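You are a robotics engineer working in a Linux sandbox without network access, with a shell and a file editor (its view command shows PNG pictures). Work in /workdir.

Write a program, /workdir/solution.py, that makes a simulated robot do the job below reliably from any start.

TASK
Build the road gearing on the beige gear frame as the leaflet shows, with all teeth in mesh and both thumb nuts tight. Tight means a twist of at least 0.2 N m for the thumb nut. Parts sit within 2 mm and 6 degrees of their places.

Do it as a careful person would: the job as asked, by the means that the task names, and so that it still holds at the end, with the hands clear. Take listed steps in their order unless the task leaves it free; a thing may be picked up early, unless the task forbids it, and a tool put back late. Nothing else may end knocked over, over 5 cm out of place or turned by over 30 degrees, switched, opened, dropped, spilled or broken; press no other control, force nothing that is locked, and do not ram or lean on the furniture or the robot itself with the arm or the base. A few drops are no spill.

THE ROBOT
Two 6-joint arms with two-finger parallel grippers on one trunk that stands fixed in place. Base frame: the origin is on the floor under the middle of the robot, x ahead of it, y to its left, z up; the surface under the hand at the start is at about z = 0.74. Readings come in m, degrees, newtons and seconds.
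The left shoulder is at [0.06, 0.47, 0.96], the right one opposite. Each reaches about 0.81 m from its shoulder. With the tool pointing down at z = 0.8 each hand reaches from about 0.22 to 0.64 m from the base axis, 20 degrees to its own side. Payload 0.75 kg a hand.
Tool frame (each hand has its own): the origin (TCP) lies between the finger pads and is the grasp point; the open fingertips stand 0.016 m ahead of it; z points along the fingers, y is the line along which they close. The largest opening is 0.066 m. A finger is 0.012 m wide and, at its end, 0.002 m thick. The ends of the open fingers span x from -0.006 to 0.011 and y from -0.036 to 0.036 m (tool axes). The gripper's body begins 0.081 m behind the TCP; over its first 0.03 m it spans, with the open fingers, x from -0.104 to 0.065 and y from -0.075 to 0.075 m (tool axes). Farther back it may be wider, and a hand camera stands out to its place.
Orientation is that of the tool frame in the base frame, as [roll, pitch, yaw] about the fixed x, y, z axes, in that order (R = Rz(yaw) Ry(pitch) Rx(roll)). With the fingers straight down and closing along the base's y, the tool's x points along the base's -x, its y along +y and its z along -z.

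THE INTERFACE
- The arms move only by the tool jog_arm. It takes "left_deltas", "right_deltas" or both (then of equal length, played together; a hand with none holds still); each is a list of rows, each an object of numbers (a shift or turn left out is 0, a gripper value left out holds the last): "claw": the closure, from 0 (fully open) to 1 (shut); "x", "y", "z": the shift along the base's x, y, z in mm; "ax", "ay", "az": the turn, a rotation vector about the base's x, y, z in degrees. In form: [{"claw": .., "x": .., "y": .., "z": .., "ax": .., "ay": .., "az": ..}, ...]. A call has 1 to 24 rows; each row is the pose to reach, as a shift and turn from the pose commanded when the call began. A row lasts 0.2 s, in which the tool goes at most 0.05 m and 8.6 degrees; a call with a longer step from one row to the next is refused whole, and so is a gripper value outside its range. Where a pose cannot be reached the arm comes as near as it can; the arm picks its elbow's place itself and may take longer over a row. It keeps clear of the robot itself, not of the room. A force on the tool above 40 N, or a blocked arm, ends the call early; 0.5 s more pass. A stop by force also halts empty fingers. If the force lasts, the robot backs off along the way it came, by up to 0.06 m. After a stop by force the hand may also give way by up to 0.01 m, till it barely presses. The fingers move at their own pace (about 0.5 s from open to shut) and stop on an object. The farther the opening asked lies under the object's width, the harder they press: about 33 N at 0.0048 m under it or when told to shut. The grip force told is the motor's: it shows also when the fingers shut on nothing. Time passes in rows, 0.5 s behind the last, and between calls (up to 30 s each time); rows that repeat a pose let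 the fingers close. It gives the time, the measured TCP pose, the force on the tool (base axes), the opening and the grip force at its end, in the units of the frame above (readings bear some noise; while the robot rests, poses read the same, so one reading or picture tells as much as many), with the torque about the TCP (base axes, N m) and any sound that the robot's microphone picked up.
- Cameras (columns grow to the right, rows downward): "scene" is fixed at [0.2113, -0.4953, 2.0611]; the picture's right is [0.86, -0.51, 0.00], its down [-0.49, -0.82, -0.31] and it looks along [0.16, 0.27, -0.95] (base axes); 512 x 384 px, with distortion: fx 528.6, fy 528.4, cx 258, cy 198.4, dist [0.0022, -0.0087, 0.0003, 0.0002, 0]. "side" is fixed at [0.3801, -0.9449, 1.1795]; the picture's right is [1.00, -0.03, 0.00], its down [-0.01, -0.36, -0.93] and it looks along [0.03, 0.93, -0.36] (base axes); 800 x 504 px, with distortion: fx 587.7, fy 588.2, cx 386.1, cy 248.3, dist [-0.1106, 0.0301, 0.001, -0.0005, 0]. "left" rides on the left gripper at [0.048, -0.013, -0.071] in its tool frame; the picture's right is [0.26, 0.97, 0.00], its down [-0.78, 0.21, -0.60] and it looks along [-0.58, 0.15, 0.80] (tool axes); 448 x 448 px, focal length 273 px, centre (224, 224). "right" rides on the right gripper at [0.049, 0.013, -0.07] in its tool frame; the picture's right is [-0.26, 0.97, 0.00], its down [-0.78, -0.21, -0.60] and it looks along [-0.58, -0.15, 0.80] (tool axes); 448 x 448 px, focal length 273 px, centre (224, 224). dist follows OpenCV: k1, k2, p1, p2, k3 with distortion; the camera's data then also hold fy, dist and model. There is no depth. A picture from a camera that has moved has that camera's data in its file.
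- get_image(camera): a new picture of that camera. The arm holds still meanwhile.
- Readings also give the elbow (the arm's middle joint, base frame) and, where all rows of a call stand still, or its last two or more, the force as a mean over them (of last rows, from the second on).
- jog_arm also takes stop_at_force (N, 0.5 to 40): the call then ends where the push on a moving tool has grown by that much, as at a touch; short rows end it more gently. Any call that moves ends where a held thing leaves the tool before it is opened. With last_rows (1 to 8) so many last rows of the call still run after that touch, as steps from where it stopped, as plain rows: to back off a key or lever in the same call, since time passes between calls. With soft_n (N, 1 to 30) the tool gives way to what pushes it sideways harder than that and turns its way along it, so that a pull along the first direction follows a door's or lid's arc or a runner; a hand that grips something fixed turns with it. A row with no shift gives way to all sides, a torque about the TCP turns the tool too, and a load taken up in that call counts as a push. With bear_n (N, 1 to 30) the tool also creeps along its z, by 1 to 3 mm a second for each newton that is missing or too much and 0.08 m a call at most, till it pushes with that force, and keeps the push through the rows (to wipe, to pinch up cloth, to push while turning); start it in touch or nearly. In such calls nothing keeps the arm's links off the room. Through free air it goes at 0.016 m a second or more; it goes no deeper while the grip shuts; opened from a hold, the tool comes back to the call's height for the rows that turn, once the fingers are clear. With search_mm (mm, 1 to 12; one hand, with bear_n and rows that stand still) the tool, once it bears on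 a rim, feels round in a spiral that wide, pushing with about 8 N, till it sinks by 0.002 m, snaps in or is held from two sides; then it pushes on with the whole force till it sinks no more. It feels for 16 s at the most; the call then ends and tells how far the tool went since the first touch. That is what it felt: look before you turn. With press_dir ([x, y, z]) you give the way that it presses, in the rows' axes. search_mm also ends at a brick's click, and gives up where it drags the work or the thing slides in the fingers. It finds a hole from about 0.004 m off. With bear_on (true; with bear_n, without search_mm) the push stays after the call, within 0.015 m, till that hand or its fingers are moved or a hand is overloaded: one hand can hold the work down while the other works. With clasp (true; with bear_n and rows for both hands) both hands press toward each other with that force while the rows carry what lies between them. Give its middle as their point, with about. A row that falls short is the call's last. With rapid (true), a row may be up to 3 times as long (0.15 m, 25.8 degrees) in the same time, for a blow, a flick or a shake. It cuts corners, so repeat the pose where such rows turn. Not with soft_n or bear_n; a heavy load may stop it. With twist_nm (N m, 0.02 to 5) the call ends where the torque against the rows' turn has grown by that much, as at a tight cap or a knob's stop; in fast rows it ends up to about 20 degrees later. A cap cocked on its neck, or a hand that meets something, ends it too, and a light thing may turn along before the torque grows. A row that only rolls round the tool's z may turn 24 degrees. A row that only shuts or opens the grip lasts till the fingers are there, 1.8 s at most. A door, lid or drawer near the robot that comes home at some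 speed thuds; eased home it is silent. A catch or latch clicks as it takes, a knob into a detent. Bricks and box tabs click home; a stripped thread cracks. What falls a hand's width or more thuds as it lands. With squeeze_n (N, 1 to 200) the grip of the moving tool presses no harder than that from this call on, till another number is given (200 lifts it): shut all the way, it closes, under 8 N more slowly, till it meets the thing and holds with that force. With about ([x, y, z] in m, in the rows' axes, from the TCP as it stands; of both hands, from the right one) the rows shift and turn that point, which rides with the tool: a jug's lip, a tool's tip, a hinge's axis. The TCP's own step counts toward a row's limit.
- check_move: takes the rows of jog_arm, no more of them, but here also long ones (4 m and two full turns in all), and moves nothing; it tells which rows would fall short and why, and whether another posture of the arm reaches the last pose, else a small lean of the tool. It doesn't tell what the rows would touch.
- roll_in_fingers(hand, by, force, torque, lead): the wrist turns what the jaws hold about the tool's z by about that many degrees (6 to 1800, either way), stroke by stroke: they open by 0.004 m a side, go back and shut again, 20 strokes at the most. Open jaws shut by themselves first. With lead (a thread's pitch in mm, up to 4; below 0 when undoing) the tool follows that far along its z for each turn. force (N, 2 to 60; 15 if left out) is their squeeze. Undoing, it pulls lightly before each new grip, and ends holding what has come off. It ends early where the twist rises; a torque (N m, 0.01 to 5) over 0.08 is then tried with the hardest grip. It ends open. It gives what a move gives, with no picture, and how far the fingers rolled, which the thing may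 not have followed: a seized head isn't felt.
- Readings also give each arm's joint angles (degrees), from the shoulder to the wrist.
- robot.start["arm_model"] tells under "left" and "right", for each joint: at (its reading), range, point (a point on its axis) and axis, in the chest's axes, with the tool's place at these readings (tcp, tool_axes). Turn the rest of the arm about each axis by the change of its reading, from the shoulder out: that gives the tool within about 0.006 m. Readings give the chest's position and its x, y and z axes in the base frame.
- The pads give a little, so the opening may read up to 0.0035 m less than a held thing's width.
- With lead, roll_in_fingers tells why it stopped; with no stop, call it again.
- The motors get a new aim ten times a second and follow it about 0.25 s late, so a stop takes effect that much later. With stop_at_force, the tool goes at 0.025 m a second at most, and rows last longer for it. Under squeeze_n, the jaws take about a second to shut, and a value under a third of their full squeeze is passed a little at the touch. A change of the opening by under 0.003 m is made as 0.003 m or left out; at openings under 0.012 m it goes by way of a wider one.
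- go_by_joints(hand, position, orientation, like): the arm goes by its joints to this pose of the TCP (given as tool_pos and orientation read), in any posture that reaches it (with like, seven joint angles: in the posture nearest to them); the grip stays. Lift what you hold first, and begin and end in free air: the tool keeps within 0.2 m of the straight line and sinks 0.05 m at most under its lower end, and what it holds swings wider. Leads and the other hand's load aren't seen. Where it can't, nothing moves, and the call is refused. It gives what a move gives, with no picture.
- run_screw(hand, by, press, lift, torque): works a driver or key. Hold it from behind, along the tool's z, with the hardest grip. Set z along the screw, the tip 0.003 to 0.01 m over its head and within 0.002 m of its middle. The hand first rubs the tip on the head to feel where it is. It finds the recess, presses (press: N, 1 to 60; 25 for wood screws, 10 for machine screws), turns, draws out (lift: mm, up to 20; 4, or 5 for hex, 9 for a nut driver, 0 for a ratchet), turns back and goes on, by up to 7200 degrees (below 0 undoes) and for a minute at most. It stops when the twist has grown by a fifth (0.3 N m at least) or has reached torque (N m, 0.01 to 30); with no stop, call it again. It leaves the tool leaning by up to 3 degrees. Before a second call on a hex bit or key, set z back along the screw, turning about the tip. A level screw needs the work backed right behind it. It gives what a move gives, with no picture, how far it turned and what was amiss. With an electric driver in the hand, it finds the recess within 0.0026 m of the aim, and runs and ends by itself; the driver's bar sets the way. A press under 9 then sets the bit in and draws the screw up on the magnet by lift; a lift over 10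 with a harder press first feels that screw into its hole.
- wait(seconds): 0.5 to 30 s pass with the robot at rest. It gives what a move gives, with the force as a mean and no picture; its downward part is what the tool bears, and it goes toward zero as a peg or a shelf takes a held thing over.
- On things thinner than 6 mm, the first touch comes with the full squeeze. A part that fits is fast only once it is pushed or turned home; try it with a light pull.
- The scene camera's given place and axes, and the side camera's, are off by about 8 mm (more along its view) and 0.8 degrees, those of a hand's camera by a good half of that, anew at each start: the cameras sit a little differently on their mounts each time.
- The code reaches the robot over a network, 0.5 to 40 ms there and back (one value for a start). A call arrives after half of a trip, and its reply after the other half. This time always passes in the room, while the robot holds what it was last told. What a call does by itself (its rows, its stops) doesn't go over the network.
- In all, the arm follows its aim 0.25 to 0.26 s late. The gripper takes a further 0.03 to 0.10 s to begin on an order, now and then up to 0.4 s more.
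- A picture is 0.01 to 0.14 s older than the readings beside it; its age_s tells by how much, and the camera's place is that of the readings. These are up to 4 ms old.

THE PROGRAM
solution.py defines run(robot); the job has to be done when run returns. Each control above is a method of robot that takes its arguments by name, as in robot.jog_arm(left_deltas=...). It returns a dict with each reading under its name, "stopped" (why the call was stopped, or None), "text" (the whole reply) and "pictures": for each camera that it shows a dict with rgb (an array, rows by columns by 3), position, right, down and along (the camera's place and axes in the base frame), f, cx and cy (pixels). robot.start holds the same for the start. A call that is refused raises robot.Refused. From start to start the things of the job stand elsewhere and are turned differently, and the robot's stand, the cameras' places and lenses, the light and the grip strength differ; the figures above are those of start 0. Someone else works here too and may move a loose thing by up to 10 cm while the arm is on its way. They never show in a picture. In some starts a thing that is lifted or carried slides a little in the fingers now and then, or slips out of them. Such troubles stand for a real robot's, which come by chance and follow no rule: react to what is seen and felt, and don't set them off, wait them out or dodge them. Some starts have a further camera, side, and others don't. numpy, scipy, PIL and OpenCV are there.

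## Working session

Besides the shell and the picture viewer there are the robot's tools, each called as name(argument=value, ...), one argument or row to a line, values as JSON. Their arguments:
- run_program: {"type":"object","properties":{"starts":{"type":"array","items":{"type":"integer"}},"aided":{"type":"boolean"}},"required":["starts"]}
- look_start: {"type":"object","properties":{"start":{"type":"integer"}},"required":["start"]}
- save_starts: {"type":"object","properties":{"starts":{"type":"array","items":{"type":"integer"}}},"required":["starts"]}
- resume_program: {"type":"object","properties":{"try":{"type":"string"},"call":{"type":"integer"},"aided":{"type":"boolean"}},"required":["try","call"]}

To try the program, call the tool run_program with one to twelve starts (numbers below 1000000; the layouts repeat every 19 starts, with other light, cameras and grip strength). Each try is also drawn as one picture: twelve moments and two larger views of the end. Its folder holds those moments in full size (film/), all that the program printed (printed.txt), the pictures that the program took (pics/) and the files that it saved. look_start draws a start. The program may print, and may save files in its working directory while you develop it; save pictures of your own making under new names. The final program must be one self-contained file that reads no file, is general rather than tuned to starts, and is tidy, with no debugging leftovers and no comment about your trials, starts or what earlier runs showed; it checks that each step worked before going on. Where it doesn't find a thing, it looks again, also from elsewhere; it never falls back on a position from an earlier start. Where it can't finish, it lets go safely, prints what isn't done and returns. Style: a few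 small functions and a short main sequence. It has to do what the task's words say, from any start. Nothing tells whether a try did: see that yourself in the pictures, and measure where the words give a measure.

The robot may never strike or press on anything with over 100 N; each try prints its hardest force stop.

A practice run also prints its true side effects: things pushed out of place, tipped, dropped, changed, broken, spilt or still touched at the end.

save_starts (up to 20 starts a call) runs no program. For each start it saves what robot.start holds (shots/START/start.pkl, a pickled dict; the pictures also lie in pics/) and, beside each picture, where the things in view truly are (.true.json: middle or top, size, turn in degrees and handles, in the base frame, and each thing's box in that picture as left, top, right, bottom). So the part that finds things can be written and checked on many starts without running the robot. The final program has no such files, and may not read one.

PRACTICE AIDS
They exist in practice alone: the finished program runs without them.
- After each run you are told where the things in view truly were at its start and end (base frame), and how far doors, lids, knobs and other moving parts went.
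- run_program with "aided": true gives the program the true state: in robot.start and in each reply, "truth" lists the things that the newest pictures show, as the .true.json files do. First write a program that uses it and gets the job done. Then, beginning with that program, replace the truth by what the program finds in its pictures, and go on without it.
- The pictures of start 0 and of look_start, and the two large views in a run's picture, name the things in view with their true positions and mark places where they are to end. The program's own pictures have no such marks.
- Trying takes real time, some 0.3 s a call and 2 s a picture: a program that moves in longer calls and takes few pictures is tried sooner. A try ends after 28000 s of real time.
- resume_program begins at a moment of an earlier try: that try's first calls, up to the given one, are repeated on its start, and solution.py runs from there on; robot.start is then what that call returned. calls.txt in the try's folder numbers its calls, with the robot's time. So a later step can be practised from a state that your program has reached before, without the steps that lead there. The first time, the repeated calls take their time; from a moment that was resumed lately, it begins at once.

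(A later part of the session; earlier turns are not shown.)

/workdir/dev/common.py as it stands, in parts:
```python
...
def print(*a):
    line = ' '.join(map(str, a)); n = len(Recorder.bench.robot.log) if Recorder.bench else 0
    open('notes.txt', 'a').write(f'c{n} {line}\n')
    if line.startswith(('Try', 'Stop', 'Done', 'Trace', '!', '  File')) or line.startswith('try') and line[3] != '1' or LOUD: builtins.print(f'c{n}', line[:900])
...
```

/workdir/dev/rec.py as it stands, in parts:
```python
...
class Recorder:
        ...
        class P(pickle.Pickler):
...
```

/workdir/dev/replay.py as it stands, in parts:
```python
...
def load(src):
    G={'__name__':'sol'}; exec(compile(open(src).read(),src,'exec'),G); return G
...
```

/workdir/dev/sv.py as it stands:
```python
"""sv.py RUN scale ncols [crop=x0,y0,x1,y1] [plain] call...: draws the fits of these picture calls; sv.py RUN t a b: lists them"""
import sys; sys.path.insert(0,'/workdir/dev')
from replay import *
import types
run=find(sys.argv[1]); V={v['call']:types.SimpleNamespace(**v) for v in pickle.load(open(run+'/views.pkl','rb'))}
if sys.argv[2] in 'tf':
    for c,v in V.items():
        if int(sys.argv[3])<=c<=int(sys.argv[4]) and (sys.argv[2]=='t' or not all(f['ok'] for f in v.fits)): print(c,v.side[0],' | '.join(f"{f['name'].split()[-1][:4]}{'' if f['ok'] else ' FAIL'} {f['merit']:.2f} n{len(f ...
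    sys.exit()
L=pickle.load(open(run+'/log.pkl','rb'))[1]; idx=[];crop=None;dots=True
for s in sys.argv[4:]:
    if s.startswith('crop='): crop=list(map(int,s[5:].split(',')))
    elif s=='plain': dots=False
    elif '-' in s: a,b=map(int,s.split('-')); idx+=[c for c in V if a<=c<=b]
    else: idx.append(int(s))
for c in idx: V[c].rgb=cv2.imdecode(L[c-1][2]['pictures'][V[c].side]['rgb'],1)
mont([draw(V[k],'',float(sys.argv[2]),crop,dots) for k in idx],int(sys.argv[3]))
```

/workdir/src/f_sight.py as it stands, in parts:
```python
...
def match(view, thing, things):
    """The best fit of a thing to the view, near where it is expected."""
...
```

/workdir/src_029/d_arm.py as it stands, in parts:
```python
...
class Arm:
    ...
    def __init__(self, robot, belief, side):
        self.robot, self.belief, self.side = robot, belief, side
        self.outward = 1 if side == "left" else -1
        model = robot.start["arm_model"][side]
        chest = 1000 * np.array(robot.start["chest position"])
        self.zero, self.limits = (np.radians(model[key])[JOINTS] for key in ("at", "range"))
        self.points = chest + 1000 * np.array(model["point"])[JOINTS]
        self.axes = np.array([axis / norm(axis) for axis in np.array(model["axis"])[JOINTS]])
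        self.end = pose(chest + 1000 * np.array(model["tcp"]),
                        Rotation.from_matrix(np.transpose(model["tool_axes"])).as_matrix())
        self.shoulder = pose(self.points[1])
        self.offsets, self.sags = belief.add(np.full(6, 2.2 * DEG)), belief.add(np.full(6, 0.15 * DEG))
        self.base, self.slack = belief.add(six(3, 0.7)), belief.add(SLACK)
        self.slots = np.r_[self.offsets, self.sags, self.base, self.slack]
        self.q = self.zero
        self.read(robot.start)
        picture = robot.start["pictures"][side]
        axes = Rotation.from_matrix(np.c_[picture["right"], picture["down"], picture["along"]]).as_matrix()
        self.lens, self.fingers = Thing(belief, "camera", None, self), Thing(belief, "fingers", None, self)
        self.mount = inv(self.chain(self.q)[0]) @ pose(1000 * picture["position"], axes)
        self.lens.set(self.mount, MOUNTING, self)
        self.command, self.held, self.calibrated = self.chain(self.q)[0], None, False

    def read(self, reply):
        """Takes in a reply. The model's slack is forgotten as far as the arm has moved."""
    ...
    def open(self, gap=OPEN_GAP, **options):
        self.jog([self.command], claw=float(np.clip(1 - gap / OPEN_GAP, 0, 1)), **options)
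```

run_program(
  starts=[12,16,17,18,20,22,24,25,26,28,29,33],
  aided=true,
)

```text
start 12: the program ran to its end; ended at 578 s after 389 calls; force stops 0; side effects: none; picture: runs/030_start12/film.png
truly, at the start (base frame, m): crank pinion middle [0.408, 0.189, 0.759], turned -51.0 degrees; idler gear middle [0.543, 0.282, 0.759], turned -119.0 degrees; double gear middle [0.439, 0.28, 0.759], turned 3.0 degrees; shaft spacer middle [0.563, -0.19, 0.747], turned 153.0 degrees; final wheel middle [0.381, -0.212, 0.752], turned -119.0 degrees; bridge bar middle [0.359, 0.026, 0.762], turned -118.0 degrees; thumb nut middle [0.307, 0.27, 0.747], turned -174.0 degrees; thumb nut middle [0.66, 0.088, 0.747], turned 146.0 degrees; bar rest middle [0.359, 0.026, 0.749], turned -118.0 degrees; spindle rest middle [0.576, 0.575, 0.753], turned -90.0 degrees; cylinder oiler middle [0.696, 0.56, 0.759], turned -90.0 degrees
truly, at the end (base frame, m): crank pinion middle [0.556, 0.092, 0.787], turned -40.0 degrees; idler gear middle [0.556, 0.05, 0.787], turned -149.0 degrees; double gear middle [0.556, -0.011, 0.787], turned 60.0 degrees; shaft spacer middle [0.703, -0.194, 0.751], turned -18.0 degrees; final wheel middle [0.556, -0.069, 0.789], turned -84.0 degrees; bridge bar middle [0.358, 0.027, 0.762], turned -121.0 degrees; thumb nut middle [0.556, -0.068, 0.813], turned -175.0 degrees; thumb nut middle [0.66, 0.088, 0.747], turned 146.0 degrees; bar rest middle [0.359, 0.026, 0.749], turned -118.0 degrees; leaflet middle [0.819, -0.051, 0.873], turned -93.0 degrees; valve spindle middle [0.577, 0.578, 0.765], turned -90.0 degrees; spindle rest middle [0.576, 0.575, 0.753], turned -90.0 degrees

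start 16: the program ran to its end; ended at 496 s after 322 calls; force stops 2, the hardest at 41 N; side effects: none; picture: runs/030_start16/film.png
truly, at the start (base frame, m): crank pinion middle [0.409, -0.008, 0.759], turned 12.0 degrees; idler gear middle [0.443, -0.108, 0.759], turned 5.0 degrees; double gear middle [0.345, 0.119, 0.759], turned 121.0 degrees; shaft spacer middle [0.377, -0.312, 0.747], turned 42.0 degrees; final wheel middle [0.36, -0.407, 0.752], turned -167.0 degrees; bridge bar middle [0.304, -0.192, 0.762], turned -90.0 degrees; thumb nut middle [0.485, 0.044, 0.747], turned 86.0 degrees; thumb nut middle [0.424, -0.18, 0.747], turned 174.0 degrees; bar rest middle [0.304, -0.192, 0.749], turned -90.0 degrees; valve spindle middle [0.577, 0.378, 0.765], turned -90.0 degrees
truly, at the end (base frame, m): crank pinion middle [0.556, -0.108, 0.787], turned -54.0 degrees; idler gear middle [0.708, 0.04, 0.759], turned 20.0 degrees; double gear middle [0.416, -0.16, 0.76], turned 108.0 degrees; shaft spacer middle [0.556, -0.269, 0.775], turned 105.0 degrees; final wheel middle [0.556, -0.269, 0.794], turned -147.0 degrees; bridge bar middle [0.479, -0.158, 0.744], turned -97.0 degrees; thumb nut middle [0.485, 0.044, 0.747], turned 86.0 degrees; thumb nut middle [0.427, -0.201, 0.747], turned -175.0 degrees; bar rest middle [0.304, -0.192, 0.749], turned -90.0 degrees; leaflet middle [0.801, -0.249, 0.873], turned -81.0 degrees

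start 17: the program ran to its end; ended at 574 s after 379 calls; force stops 0; side effects: rg spacer on the floor; picture: runs/030_start17/film.png
truly, at the start (base frame, m): crank pinion middle [0.47, 0.103, 0.759], turned 105.0 degrees; idler gear middle [0.476, 0.183, 0.759], turned 78.0 degrees; double gear middle [0.365, 0.246, 0.759], turned -40.0 degrees; shaft spacer middle [0.426, -0.072, 0.747], turned -166.0 degrees; final wheel middle [0.39, -0.216, 0.752], turned -109.0 degrees; bridge bar middle [0.306, 0.055, 0.762], turned -89.0 degrees; thumb nut middle [0.614, 0.218, 0.747], turned 85.0 degrees; thumb nut middle [0.492, -0.166, 0.747], turned 140.0 degrees; bar rest middle [0.306, 0.055, 0.749], turned -89.0 degrees; valve spindle middle [0.577, 0.578, 0.765], turned -90.0 degrees
truly, at the end (base frame, m): crank pinion middle [0.556, 0.093, 0.787], turned 94.0 degrees; idler gear middle [0.531, -0.221, 0.759], turned -102.0 degrees; double gear middle [0.556, -0.011, 0.787], turned -148.0 degrees; shaft spacer middle [0.347, -2.446, 0.011], turned 88.0 degrees; final wheel middle [0.556, -0.068, 0.789], turned 31.0 degrees; bridge bar middle [0.317, 0.038, 0.762], turned -87.0 degrees; thumb nut middle [0.603, 0.201, 0.754], turned 117.0 degrees; thumb nut middle [0.556, -0.068, 0.827], turned 144.0 degrees; leaflet middle [0.841, -0.012, 0.873], turned -101.0 degrees; bar rest middle [0.303, 0.052, 0.749], turned -87.0 degrees; valve spindle middle [0.577, 0.578, 0.765], turned -90.0 degrees; spindle rest middle [0.576, 0.575, 0.753], turned -90.0 degrees

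start 18: the program ran to its end; ended at 433 s after 289 calls; force stops 0; side effects: none; picture: runs/030_start18/film.png
truly, at the start (base frame, m): crank pinion middle [0.551, 0.215, 0.759], turned -9.0 degrees; idler gear middle [0.509, 0.312, 0.759], turned -4.0 degrees; double gear middle [0.377, 0.242, 0.759], turned 80.0 degrees; shaft spacer middle [0.644, -0.184, 0.747], turned -21.0 degrees; final wheel middle [0.337, -0.229, 0.752], turned 128.0 degrees; bridge bar middle [0.327, 0.055, 0.762], turned -83.0 degrees; thumb nut middle [0.41, -0.025, 0.747], turned -24.0 degrees; thumb nut middle [0.455, 0.093, 0.747], turned 167.0 degrees; bar rest middle [0.327, 0.055, 0.749], turned -83.0 degrees
truly, at the end (base frame, m): crank pinion middle [0.475, 0.3, 0.756], turned 35.0 degrees; idler gear middle [0.556, 0.05, 0.787], turned 5.0 degrees; double gear middle [0.455, 0.073, 0.767], turned 6.0 degrees; shaft spacer middle [0.591, -0.107, 0.777], turned 67.0 degrees; final wheel middle [0.367, -0.158, 0.752], turned 93.0 degrees; bridge bar middle [0.508, -0.008, 0.77], turned -74.0 degrees; thumb nut middle [0.556, -0.069, 0.827], turned -19.0 degrees; thumb nut middle [0.469, 0.101, 0.748], turned 135.0 degrees; bar rest middle [0.327, 0.055, 0.749], turned -83.0 degrees; leaflet middle [0.786, 0.103, 0.873], turned -93.0 degrees; valve spindle middle [0.577, 0.578, 0.765], turned -90.0 degrees; spindle rest middle [0.576, 0.575, 0.753], turned -90.0 degrees

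start 20: the program ran to its end; ended at 364 s after 241 calls; force stops 0; side effects: none; picture: runs/030_start20/film.png
truly, at the start (base frame, m): crank pinion middle [0.418, 0.134, 0.759], turned 119.0 degrees; idler gear middle [0.578, 0.19, 0.759], turned -97.0 degrees; double gear middle [0.475, 0.236, 0.759], turned -180.0 degrees; shaft spacer middle [0.369, -0.035, 0.747], turned 96.0 degrees; final wheel middle [0.348, -0.197, 0.752], turned -97.0 degrees; bridge bar middle [0.306, 0.065, 0.762], turned -90.0 degrees; thumb nut middle [0.368, 0.255, 0.747], turned 138.0 degrees; thumb nut middle [0.543, -0.22, 0.747], turned 95.0 degrees; bar rest middle [0.306, 0.065, 0.749], turned -90.0 degrees
truly, at the end (base frame, m):

start 22: the program ran to its end; ended at 530 s after 341 calls; force stops 0; side effects: none; picture: runs/030_start22/film.png
truly, at the start (base frame, m): crank pinion middle [0.362, 0.307, 0.759], turned 3.0 degrees; idler gear middle [0.526, 0.163, 0.759], turned -2.0 degrees; double gear middle [0.466, 0.302, 0.759], turned 166.0 degrees; shaft spacer middle [0.414, -0.228, 0.747], turned -133.0 degrees; final wheel middle [0.514, -0.26, 0.752], turned 3.0 degrees; bridge bar middle [0.284, -0.154, 0.762], turned -97.0 degrees; thumb nut middle [0.399, 0.198, 0.747], turned -100.0 degrees; thumb nut middle [0.367, 0.108, 0.747], turned -54.0 degrees; bar rest middle [0.284, -0.154, 0.749], turned -97.0 degrees; valve spindle middle [0.527, 0.528, 0.765], turned -90.0 degrees; spindle rest middle [0.526, 0.525, 0.753], turned -90.0 degrees; leaflet middle [0.734, -0.06, 0.873], turned -88.0 degrees; cylinder oiler middle [0.646, 0.51, 0.759], turned -90.0 degrees
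truly, at the end (base frame, m): 
c178 try2   0.5,-1.0,0.0 r-0.2,-0.1 F-13,14,14 M0.01 g18.2 T 506,-61,28 y58 t0

start 24: the program ran to its end; ended at 615 s after 419 calls; force stops 0; side effects: none; picture: runs/030_start24/film.png
truly, at the start (base frame, m): crank pinion middle [0.418, -0.114, 0.759], turned 102.0 degrees; idler gear middle [0.359, 0.071, 0.759], turned -149.0 degrees; double gear middle [0.397, 0.189, 0.759], turned 143.0 degrees; shaft spacer middle [0.466, -0.308, 0.747], turned 0.0 degrees; final wheel middle [0.34, -0.351, 0.752], turned -21.0 degrees; bridge bar middle [0.305, -0.16, 0.762], turned -82.0 degrees; thumb nut middle [0.437, -0.002, 0.747], turned 6.0 degrees; thumb nut middle [0.459, -0.35, 0.747], turned 85.0 degrees; bar rest middle [0.305, -0.16, 0.749], turned -82.0 degrees; valve spindle middle [0.577, 0.428, 0.765], turned -90.0 degrees
truly, at the end (base frame, m): crank pinion middle [0.523, -0.071, 0.782], turned 94.0 degrees; idler gear middle [0.556, -0.1, 0.787], turned -161.0 degrees; double gear middle [0.556, -0.161, 0.787], turned 70.0 degrees; shaft spacer middle [0.556, -0.219, 0.775], turned 24.0 degrees; final wheel middle [0.556, -0.219, 0.794], turned 17.0 degrees; bridge bar middle [0.306, -0.161, 0.762], turned -82.0 degrees; thumb nut middle [0.556, -0.219, 0.827], turned -81.0 degrees; thumb nut middle [0.556, -0.057, 0.827], turned 163.0 degrees; leaflet middle [0.771, -0.062, 0.873], turned -108.0 degrees; bar rest middle [0.305, -0.16, 0.749], turned -82.0 degrees

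start 25: the program ran to its end; ended at 346 s after 220 calls; force stops 0; side effects: rg final is still touched; picture: runs/030_start25/film.png
truly, at the start (base frame, m): crank pinion middle [0.348, 0.162, 0.759], turned -43.0 degrees; idler gear middle [0.408, 0.345, 0.759], turned -5.0 degrees; double gear middle [0.456, 0.194, 0.759], turned 118.0 degrees; shaft spacer middle [0.341, -0.237, 0.747], turned 44.0 degrees; final wheel middle [0.455, -0.037, 0.752], turned 154.0 degrees; bridge bar middle [0.332, 0.019, 0.762], turned -70.0 degrees; thumb nut middle [0.394, -0.208, 0.747], turned -14.0 degrees; thumb nut middle [0.534, -0.187, 0.747], turned -68.0 degrees; bar rest middle [0.332, 0.019, 0.749], turned -70.0 degrees; valve spindle middle [0.577, 0.578, 0.765], turned -90.0 degrees; leaflet middle [0.75, -0.046, 0.873], turned -89.0 degrees
truly, at the end (base frame, m): crank pinion middle [0.481, 0.039, 0.756], turned 177.0 degrees; idler gear middle [0.556, 0.05, 0.787], turned -18.0 degrees; double gear middle [0.565, -0.051, 0.804], turned -78.0 degrees; shaft spacer middle [0.541, -0.258, 0.751], turned -142.0 degrees; final wheel middle [0.555, -0.07, 0.849], turned 158.0 degrees; bridge bar middle [0.332, 0.019, 0.762], turned -70.0 degrees; thumb nut middle [0.394, -0.208, 0.747], turned -14.0 degrees; thumb nut middle [0.534, -0.187, 0.747], turned -68.0 degrees; leaflet middle [0.75, -0.046, 0.873], turned -89.0 degrees; bar rest middle [0.332, 0.019, 0.749], turned -70.0 degrees; valve spindle middle [0.577, 0.578, 0.765], turned -90.0 degrees; spindle rest middle [0.576, 0.575, 0.753], turned -90.0 degrees
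c220 ! nnot reach where it has to

During handling of the above exception, another exception occurred:

Traceback (most recent call last):
  File "solution.py", line 1461, in run
    try: _run(rec)
         ~~~~^^^^^
  File "solution.py", line 1407, in run
    for arm in bench.arms: back_off(bench, arm)
                           ~~~~~~~~^^^^^^^^^^^^
  File "solution.py", line 1328, in back_off
    put_down(bench, arm, spot, yaw_of(thing.pose))
    ~~~~~~~~^^^^^^^^^^^^^^^^^^^^^^^^^^^^^^^^^^^^^^
  File "solution.py", line 1122, in put_down
    travel(bench, arm, arm.reach(goal(45)))
                       ~~~~~~~~~^^^^^^^^^^
  File "solution.py", line 437, in reach
    raise Trouble(f"the {self.side} arm cannot reach where it has to")
<run_path>.Trouble: the right arm cannot reach where it has to

start 26: the program ran to its end; ended at 618 s after 413 calls; force stops 0; side effects: none; picture: runs/030_start26/film.png
truly, at the start (base frame, m): crank pinion middle [0.456, 0.009, 0.759], turned -155.0 degrees; idler gear middle [0.518, 0.242, 0.759], turned 62.0 degrees; double gear middle [0.316, 0.262, 0.759], turned 178.0 degrees; shaft spacer middle [0.576, -0.233, 0.747], turned 107.0 degrees; final wheel middle [0.343, -0.209, 0.752], turned -44.0 degrees; bridge bar middle [0.34, 0.042, 0.762], turned -113.0 degrees; thumb nut middle [0.482, -0.174, 0.747], turned 4.0 degrees; thumb nut middle [0.378, -0.089, 0.747], turned 5.0 degrees; bar rest middle [0.34, 0.042, 0.749], turned -113.0 degrees
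truly, at the end (base frame, m): crank pinion middle [0.436, -0.065, 0.756], turned 60.0 degrees; idler gear middle [0.556, 0.05, 0.787], turned 37.0 degrees; double gear middle [0.556, -0.01, 0.787], turned -97.0 degrees; shaft spacer middle [0.556, -0.068, 0.775], turned 149.0 degrees; final wheel middle [0.556, -0.069, 0.794], turned 12.0 degrees; bridge bar middle [0.556, 0.012, 0.811], turned -90.0 degrees; thumb nut middle [0.556, -0.068, 0.827], turned -66.0 degrees; thumb nut middle [0.489, 0.1, 0.754], turned -177.0 degrees; leaflet middle [0.774, 0.008, 0.873], turned -96.0 degrees; bar rest middle [0.34, 0.042, 0.749], turned -113.0 degrees; valve spindle middle [0.577, 0.578, 0.765], turned -90.0 degrees; spindle rest middle [0.576, 0.575, 0.753], turned -90.0 degrees

start 28: the program ran to its end; ended at 614 s after 412 calls; force stops 0; side effects: none; picture: runs/030_start28/film.png
truly, at the start (base frame, m): crank pinion middle [0.497, -0.21, 0.759], turned -126.0 degrees; idler gear middle [0.506, 0.279, 0.759], turned -90.0 degrees; double gear middle [0.308, 0.362, 0.759], turned 103.0 degrees; shaft spacer middle [0.402, -0.04, 0.747], turned -62.0 degrees; final wheel middle [0.318, -0.209, 0.752], turned -83.0 degrees; bridge bar middle [0.297, 0.022, 0.762], turned -108.0 degrees; thumb nut middle [0.285, 0.224, 0.747], turned 145.0 degrees; thumb nut middle [0.607, -0.265, 0.747], turned 8.0 degrees; bar rest middle [0.297, 0.022, 0.749], turned -108.0 degrees
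truly, at the end (base frame, m):

start 29: the program ran to its end; ended at 467 s after 302 calls; force stops 0; side effects: none; picture: runs/030_start29/film.png
truly, at the start (base frame, m): crank pinion middle [0.652, 0.24, 0.759], turned -77.0 degrees; idler gear middle [0.508, 0.325, 0.759], turned 177.0 degrees; double gear middle [0.402, 0.21, 0.759], turned 90.0 degrees; shaft spacer middle [0.467, 0.016, 0.747], turned -80.0 degrees; final wheel middle [0.4, -0.234, 0.752], turned -176.0 degrees; bridge bar middle [0.301, -0.077, 0.762], turned -94.0 degrees; thumb nut middle [0.384, 0.036, 0.747], turned 27.0 degrees; thumb nut middle [0.416, -0.062, 0.747], turned 65.0 degrees; bar rest middle [0.301, -0.077, 0.749], turned -94.0 degrees
truly, at the end (base frame, m): crank pinion middle [0.536, 0.176, 0.756], turned -32.0 degrees; idler gear middle [0.556, 0.05, 0.787], turned 164.0 degrees; double gear middle [0.556, -0.01, 0.787], turned 108.0 degrees; shaft spacer middle [0.556, -0.068, 0.775], turned -31.0 degrees; final wheel middle [0.498, -0.152, 0.755], turned 119.0 degrees; bridge bar middle [0.646, 0.036, 0.744], turned -83.0 degrees; thumb nut middle [0.485, 0.042, 0.746], turned -89.0 degrees; thumb nut middle [0.54, -0.041, 0.784], turned -111.0 degrees; valve spindle middle [0.577, 0.578, 0.765], turned -90.0 degrees; spindle rest middle [0.576, 0.575, 0.753], turned -90.0 degrees

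start 33: the program ran to its end; ended at 581 s after 368 calls; force stops 0; side effects: none; picture: runs/030_start33/film.png
truly, at the start (base frame, m): crank pinion middle [0.569, 0.16, 0.761], turned 14.0 degrees; idler gear middle [0.479, 0.011, 0.759], turned 171.0 degrees; double gear middle [0.426, 0.29, 0.759], turned 133.0 degrees; shaft spacer middle [0.381, -0.271, 0.747], turned -112.0 degrees; final wheel middle [0.433, -0.113, 0.752], turned 10.0 degrees; bridge bar middle [0.32, -0.113, 0.762], turned -107.0 degrees; thumb nut middle [0.318, 0.144, 0.747], turned -15.0 degrees; thumb nut middle [0.456, -0.197, 0.747], turned 165.0 degrees; bar rest middle [0.32, -0.113, 0.749], turned -107.0 degrees
truly, at the end (base frame, m):
```

```bash
cd /workdir; for d in runs/030_start*; do grep -h " D \|trouble" $d/notes.txt | sed "s/^/${d#runs/030_start} /; s/crank //; s/ gear//; s/shaft //; s/final //; s/bridge //; s/thumb //; s/\. / /g; s/\.\]/]/g; s/  */ /g; s/\[ /[/g" | cut -c1-110; done
```

```text
12 c39 D pinion from [-71 132 99] to [-110 155] z0 t0
12 c103 D idler from [3 36 115] to [1 42] z53 t16
12 c124 D double from [6 -28 145] to [-18 166] z-1 t3
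12 c201 D spacer from [19 -108 149] to [150 -204] z0 t90
12 c222 D wheel from [-77 -136 106] to [-102 -158] z0 t0
12 c285 D bar from [-190 13 67] to [-196 15] z18 t0
12 c306 D nut from [-61 134 129] to [-85 176] z0 t180
12 c329 D nut from [-79 81 76] to [106 78] z0 t0
16 c40 D pinion from [-89 168 108] to [-132 176] z0 t0
16 c48 trouble the pinion is not where the scene camera showed it
16 c115 D idler from [8 42 144] to [156 225] z-17 t121
16 c136 D double from [-2 38 167] to [-105 57] z-30 t135
16 c158 D spacer from [-126 -108 71] to [-156 -120] z0 t0
16 c221 D wheel from [-91 -163 95] to [-119 -182] z0 t0
16 c280 D bar from [-8 13 177] to [-81 31] z0 t0
16 c292 trouble the fingers did not get hold of the bar
16 c308 trouble the right arm was stopped: stopped in row 1 (right hand): the force on the tool passed its lim
16 c321 trouble the right arm was stopped: stopped in row 4 (right hand): the force on the tool passed its lim
17 c25 trouble the pinion is no longer where it was
17 c49 D pinion from [-125 111 50] to [-132 110] z0 t0
17 c62 trouble the left arm was stopped: stopped in row 5 (left hand): the held thing left the tool; the comma
17 c128 D idler from [9 30 251] to [1 -225] z-23 t121
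17 c150 D double from [-125 103 64] to [-153 124] z0 t0
17 c225 D spacer from [-40 -86 118] to [-213 -2457] z-742 t90
17 c247 D wheel from [6 -76 163] to [40 -259] z0 t0
17 c308 D bar from [-200 -2 95] to [-238 27] z18 t0
17 c329 D nut from [56 151 120] to [59 196] z0 t0
17 c350 D nut from [67 185 75] to [48 191] z-5 t90
18 c26 trouble the pinion is not where the scene camera showed it
18 c49 D pinion from [-11 115 131] to [-6 213] z-13 t109
18 c70 D idler from [19 134 128] to [20 162] z0 t0
18 c129 D double from [-76 42 131] to [-97 63] z-3 t13
18 c166 D spacer from [36 -100 180] to [35 -116] z22 t90
18 c188 D wheel from [11 -76 200] to [-189 -168] z0 t180
18 c212 D bar from [-7 -15 197] to [-48 -17] z26 t0
18 c235 D nut from [-113 -33 93] to [-87 92] z-2 t13
18 c258 D nut from [-87 -40 93] to [-129 -36] z0 t0
20 c38 D pinion from [-108 106 68] to [-138 109] z0 t0
20 c101 D idler from [9 29 253] to [173 133] z-4 t34
20 c121 D double from [-30 164 98] to [-46 175] z0 t0
20 c196 D spacer from [3 -79 130] to [-2 -89] z28 t0
20 c218 D wheel from [-47 -98 145] to [-84 -132] z-6 t21
20 c241 D bar not seen
22 c40 D pinion from [-3 105 171] to [-117 284] z-16 t109
22 c61 D idler from [29 99 172] to [54 281] z0 t0
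22 c122 D double from [-31 309 52] to [-22 348] z0 t0
22 c136 trouble the left arm was stopped: stopped in row 11 (left hand): the held thing left the tool; the com
22 c220 D spacer from [12 -76 191] to [-6 -147] z4 t180
22 c241 D wheel from [3 -78 128] to [-149 8] z0 t180
22 c264 D bar from [-57 -59 180] to [-98 -70] z0 t0
22 c278 trouble the right arm was stopped: stopped in row 5 (right hand): the held thing left the tool; the co
22 c341 D nut not seen
24 c39 D pinion from [-1 83 181] to [-24 62] z10 t109
24 c62 D idler from [-88 153 128] to [-109 180] z0 t0
24 c139 D double from [-188 203 52] to [-191 274] z0 t0
24 c198 D spacer from [3 -79 127] to [5 -79] z28 t0
24 c219 D wheel from [-111 -158 91] to [-138 -168] z0 t0
24 c285 D bar from [-216 -5 76] to [-245 -22] z18 t0
24 c307 D nut from [11 86 220] to [70 163] z0 t0
24 c328 D nut from [-76 -199 102] to [-83 -206] z0 t0
25 c41 D pinion from [-7 78 179] to [-71 29] z-10 t109
25 c47 trouble the idler is no longer where it was
25 c71 D idler from [8 236 97] to [-5 270] z0 t0
25 c133 D double from [8 -31 204] to [7 -69] z22 t91
25 c170 D spacer from [7 -77 163] to [-8 -270] z-3 t90
25 c193 D wheel from [-92 -37 94] to [-104 -54] z0 t0
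25 c219 trouble the right arm cannot reach where it has to
26 c40 D pinion from [6 76 163] to [-163 -88] z-16 t109
26 c61 D idler from [-5 108 140] to [-49 247] z0 t0
26 c121 D double from [-67 150 100] to [-104 158] z0 t0
26 c134 trouble the left arm was stopped: stopped in row 5 (left hand): the held thing left the tool; the comm
26 c214 D spacer from [27 -237 69] to [14 -245] z0 t0
26 c277 D wheel from [3 -78 130] to [-6 -77] z42 t0
26 c301 D bar from [6 -4 166] to [-113 23] z0 t0
26 c361 D nut from [-41 8 163] to [-74 92] z-6 t90
26 c383 D nut from [-22 -125 112] to [-32 -173] z0 t0
28 c40 D pinion from [-102 -123 95] to [-85 -141] z0 t0
28 c141 D idler from [24 216 73] to [-1 255] z0 t0
28 c203 D double from [6 -29 150] to [-168 338] z0 t0
28 c265 D spacer from [-18 -61 145] to [-74 -53] z-3 t48
28 c287 D wheel from [-22 -85 162] to [-192 -92] z0 t180
28 c311 D bar from [-95 -18 131] to [-118 -14] z0 t0
28 c373 D nut from [7 71 194] to [-37 64] z20 t40
28 c386 trouble the right arm was stopped: stopped in row 5 (right hand): the held thing left the tool; the co
28 c412 D nut not seen
29 c40 D pinion from [60 141 150] to [-17 158] z-10 t109
29 c61 D idler from [-23 286 61] to [-40 307] z0 t0
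29 c129 D double from [3 -26 116] to [-251 84] z0 t0
29 c210 D spacer from [3 -79 129] to [-5 -91] z28 t0
29 c231 D wheel from [-4 -85 180] to [-65 -174] z-14 t164
29 c254 D bar from [3 -2 130] to [88 10] z0 t180
29 c278 D nut from [-34 47 155] to [-72 21] z0 t180
29 c302 D nut from [12 -77 201] to [-20 -64] z38 t180
33 c41 D pinion from [3 75 132] to [106 163] z0 t0
33 c108 D idler from [-70 -15 100] to [-84 -3] z-2 t34
33 c114 trouble the double is no longer where it was
33 c138 D double from [-160 211 56] to [-178 244] z0 t0
33 c220 D spacer from [-119 -242 72] to [-166 -279] z0 t0
33 c285 D wheel from [3 -78 130] to [-3 -83] z42 t0
33 c308 D bar from [-35 -44 174] to [-87 -48] z0 t0
33 c368 D nut not seen
```

```bash
cd /workdir && cat > dev/merits.py <<'E'
import sys,pickle,glob,re,numpy as np,collections
left=collections.defaultdict(list); first=collections.defaultdict(list)
for run in sorted(glob.glob('/workdir/runs/%s_start*'%sys.argv[1])):
    V=pickle.load(open(run+'/views.pkl','rb')); L=pickle.load(open(run+'/log.pkl','rb'))[1]
    calls=[int(l.split()[0][1:]) for l in open(run+'/notes.txt') if ' left  ' in l]
    for v in V:
        if v['call'] in calls: left[v['fits'][-1]['name']].append('%.0f/%d'%(100*v['fits'][-1]['merit'],len(v['fits'][-1]['at'])))
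    scenes=[i+1 for i,(n,k,r) in enumerate(L) if n=='get_image' and k['camera']=='scene']
    for c in scenes:
        v=next((v for v in V if v['call']>c and v['fits'][0]['name'] not in('frame','fingers')),None)
        if v: first[v['fits'][0]['name']].append(round(100*v['fits'][0]['merit']))
for k,v in left.items(): print('left',k,*sorted(v))
for k,v in first.items(): print('first',k,*sorted(v))
E
python dev/merits.py 029; python dev/sv.py 029_start2 t 376 390; cat dev/replay.py | head -70
```

```text
left crank pinion 66/122 68/124 68/96 71/124 74/114 75/113 76/124 77/115 77/98 78/119 79/120 80/95
left idler gear 68/107 70/151 72/115 73/107 74/120 75/122 77/142 77/84 78/143 80/105 80/94 81/107
left double gear 63/172 67/179 67/233 70/153 70/172 70/184 71/168 72/178 73/213 74/160 74/172 75/172
left shaft spacer 66/80 67/76 67/80 68/80 71/85 72/76 72/78 73/78 74/79 76/78 76/78 77/78
left final wheel 56/213 58/196 59/264 61/214 61/251 62/279 64/232 65/204 65/263 65/270 66/225 69/231
left bridge bar 70/81 74/76 79/74 80/77 80/80 82/76 86/77 88/79 91/81 93/82
left thumb nut 77/78 78/78 80/69 81/78 83/78 83/78 83/78 83/78 83/78 84/78 84/78 84/78 84/78 85/78 85/78 85/78 85/78 86/78 87/78 88/78
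first crank pinion 50 51 53 55 68 76 78 79 79 82 83 84 84 84 86 88
first idler gear 77 79 83 85 86 86 86 86 87 87 87 88 88 89 90
first double gear 11 80 80 80 81 82 82 82 83 83 84 84 84 85 86
first shaft spacer 78 83 84 87 87 88 89 90 90 91 91 92 92 92
first final wheel 71 71 72 74 75 75 75 76 76 77 77 80 81
first bridge bar 40 46 47 47 48 52 59 60 60 60 66 76 84 91 91 94 94 94 95 95 96
first thumb nut 76 81 84 84 85 86 87 87 87 88 89 90 90 90 90 90 90 91 91 91 91 92 93 94
378 r nut 0.76 n55 d2.9/0.3
381 r nut 0.74 n78 d2.4/0.0
383 r nut 0.73 n78 d0.8/0.1
385 r nut 0.71 n78 d0.6/0.1
387 r nut 0.75 n52 d3.2/1.1
390 r nut 0.77 n52 d0.6/0.7 | fram 0.74 n37 d0.6/0.2
"""replay.py RUN [source]: runs the source on the recorded replies; keeps every fit for drawing."""
import sys,pickle,glob,os,time,io,contextlib
import numpy as np, cv2
np.set_printoptions(precision=2,suppress=True,linewidth=200)
class End(BaseException): pass
class Fake:
    replaying=True
    class Refused(Exception): pass
    def __init__(s,run):
        s.start,s.log=pickle.load(open(f'{run}/log.pkl','rb')); s.i=0
    def __getattr__(s,name):
        def call(**kw):
            if s.i>=len(s.log): raise End('end of log')
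            n,k,r=s.log[s.i]
            if n!=name or (name=='jog_arm' and set(k)!=set(kw)) or (name=='get_image' and k!=kw): raise End(f'diverged at {s.i}: {n} {list(k)} vs {name} {list(kw)}')
            s.i+=1
            if isinstance(r,tuple): raise s.Refused(r[1])
            return dict(r,pictures={c:dict(p,rgb=cv2.imdecode(p['rgb'],1)) for c,p in r['pictures'].items()})
        return call
def find(run):
    return run if os.path.isdir(run) else sorted(glob.glob(f'/workdir/runs/{run}*'))[-1]
def load(src):
    G={'__name__':'sol'}; exec(compile(open(src).read(),src,'exec'),G); return G
def replay(run,src=None,hook=None,quiet=False):
    run=find(run); G=load(src or f'{run}/solution.py'); robot=Fake(run); views=[]
    V=G['View']; init=V.__init__
    def init2(s,arm,*a,**k):
        init(s,arm,*a,**k); s.fits=[]; s.call=robot.i; views.append(s); s.rgb=cv2.imdecode(robot.log[robot.i-1][2]['pictures'][arm.side]['rgb'],1); s.gap=arm.gap; s.tool=arm.tool(); s.lens=arm.lens.local
        for v in views[:-1]: v.edginess=v.widened=v.usable=v.image=None
    V.__init__=init2
    tr=G['track']; rf=G['refine']; last=[]
    def rf2(*a,**k):
        r=rf(*a,**k); last.append(r); return r
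    G['refine']=rf2
    def tr2(view,thing,things,*a,**k):
        inv=np.linalg.inv; lens=view.arm.lens; before=inv(lens.pose)@thing.pose; del last[:]
        others=[(o.shape,inv(o.pose)@thing.pose) for o in things]
        ok=tr(view,thing,things,*a,**k)
        f=max(last,key=lambda r:r[0]) if last else (0,before)
        e=G['open_edges'](view,thing,f[1],others); at=view.project(f[1],e)[0]; at=at[view.usable[view.cells(at)]]
        e0=G['open_edges'](view,thing,before,others)
        view.fits.append(dict(name=thing.name,ok=ok,merit=f[0],at=at,at0=view.project(before,e0)[0],seen=f[1],shift=G['as_six'](inv(before)@f[1]),held=thing.holder is not None,others=others,thing=thing,local=thing.local))
        return ok
    G['track']=tr2
    if hook: hook(G,robot)
    with contextlib.redirect_stdout(io.StringIO()) if quiet else contextlib.nullcontext():
        try: G['run'](robot)
        except End as e: print('**',e)
    return G,robot,views
def draw(v,k,sc=1,crop=None,dots=True):
    im=cv2.resize(v.rgb,None,fx=sc,fy=sc,interpolation=cv2.INTER_CUBIC)
    for f in v.fits if dots else []:
        for p in f['at']: cv2.circle(im,tuple(((p+.5)*sc*16-8).astype(int).tolist()),12,(255,0,0) if f['ok'] else (255,0,255),-1,cv2.LINE_AA,4)
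    im=im[::-1,::-1].copy()
    if crop: im=im[int(crop[1]*sc):int(crop[3]*sc),int(crop[0]*sc):int(crop[2]*sc)].copy()
    cv2.putText(im,f"{k} c{v.call} "+' '.join(f"{f['name'].split()[-1][:3]}{f['merit']:.2f}" for f in v.fits),(3,14),0,0.45,(0,255,0),1,cv2.LINE_AA)
    return im
def mont(L,n,out='/workdir/v/a.png'):
    L=list(L)
    while len(L)%n: L.append(np.zeros_like(L[0]))
    cv2.imwrite(out,np.vstack([np.hstack(L[i:i+n]) for i in range(0,len(L),n)])[...,::-1])
def table(views,idx=None):
    for k,v in enumerate(views):
        if idx is None or k in idx: print(k,'c%d'%v.call,v.arm.side[0],' | '.join(f"{f['name'].split()[-1][:4]}{'' if f['ok'] else ' FAIL'} {f['merit']:.2f} n{len(f['at'])} d{np.linalg.norm(f['shift'][:3]):.1f}/{np.degrees(np.linalg.norm(f['shift'][3:])):.1f}" for f in v.fits))
def keep(views,run):
    pickle.dump([dict(rgb=v.rgb,call=v.call,side=v.arm.side,gap=v.gap,tool=v.tool,lens=v.lens,fits=[{k:x for k,x in f.items() if k not in('others','thing')} for f in v.fits]) for v in views],open(f'{find(run)}/views.pkl','wb'))
if __name__=='__main__':
    G,robot,views=replay(sys.argv[1],sys.argv[2] if len(sys.argv)>2 else None); table(views); keep(views,sys.argv[1])
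```

```bash
cd /workdir && cat > dev/diff1.py <<'E'
import sys,pickle,glob,re
exec(''.join(open(f).read() for f in sorted(glob.glob('/workdir/src/[a-e]_*.py'))))
cases=[]
for run in sorted(glob.glob('/workdir/runs/030_start*')):
    L=pickle.load(open(run+'/log.pkl','rb'))[1]
    scenes=[i+1 for i,(n,k,r) in enumerate(L) if n=='get_image' and k['camera']=='scene']
    for l in open(run+'/notes.txt'):
        m=re.match(r'c(\d+) D (.*) from .* z(-?\d+) t(\d+)',l)
        if not m: continue
        c=int(m[1]); b=scenes[scenes.index(c)-1]
        pics=[dict(L[i-1][2]['pictures']['scene']) for i in (b,c)]
        for p in pics: p['rgb']=cv2.imdecode(p['rgb'],1)
        t0=[t for t in L[b-1][2]['truth'] if t['name']==m[2]]; t1=[t for t in L[c-1][2]['truth'] if t['name']==m[2]]
        t=max(t1,key=lambda t:min([norm(np.subtract(t['centre'],o['centre'])) for o in t0] or [0]))
        o=max(t0,key=lambda t:min([norm(np.subtract(t['centre'],o['centre'])) for o in t1]))
        cases.append(dict(run=run,call=c,name=m[2],pics=pics,true=t,old=o,z=int(m[3]),tilt=int(m[4])))
pickle.dump(cases,open('/workdir/dev/cases.pkl','wb'))
out=[]
for c in cases:
    if c['z']>2 and c['name']!='bridge bar' or c['tilt'] in(90,109,121) and len(out)%2:
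        p=c['pics'][1]; P=np.array(c['true']['centre'])-p['position']; u,v=[int(P@p[a]/(P@p['along'])*p['f']+p[k]) for a,k in(('right','cx'),('down','cy'))]
        if not(40<u<470 and 40<v<340): continue
        a,b=[np.float32(q['rgb']) for q in c['pics']]; d=np.log(b+8)-np.log(a+8); d-=np.median(d,(0,1))
        d=cv2.GaussianBlur(d,(0,0),0.7)
        im=np.hstack([b[v-30:v+30,u-30:u+30],np.repeat(np.clip(norm(d,axis=2)*400,0,255)[v-30:v+30,u-30:u+30,None],3,2)])
        im=cv2.resize(im,None,fx=2.5,fy=2.5,interpolation=cv2.INTER_CUBIC).clip(0,255).astype(np.uint8)[...,::-1].copy(); cv2.putText(im,c['name'][-6:]+' z%d t%d'%(c['z'],c['tilt']),(2,12),0,.45,(0,255,0)); out.append(im)
while len(out)%4: out.append(0*out[0])
cv2.imwrite('/workdir/v/a.png',np.vstack([np.hstack(out[i:i+4]) for i in range(0,len(out),4)]))
print(len(cases))
E
python dev/diff1.py
```

```text
83
```

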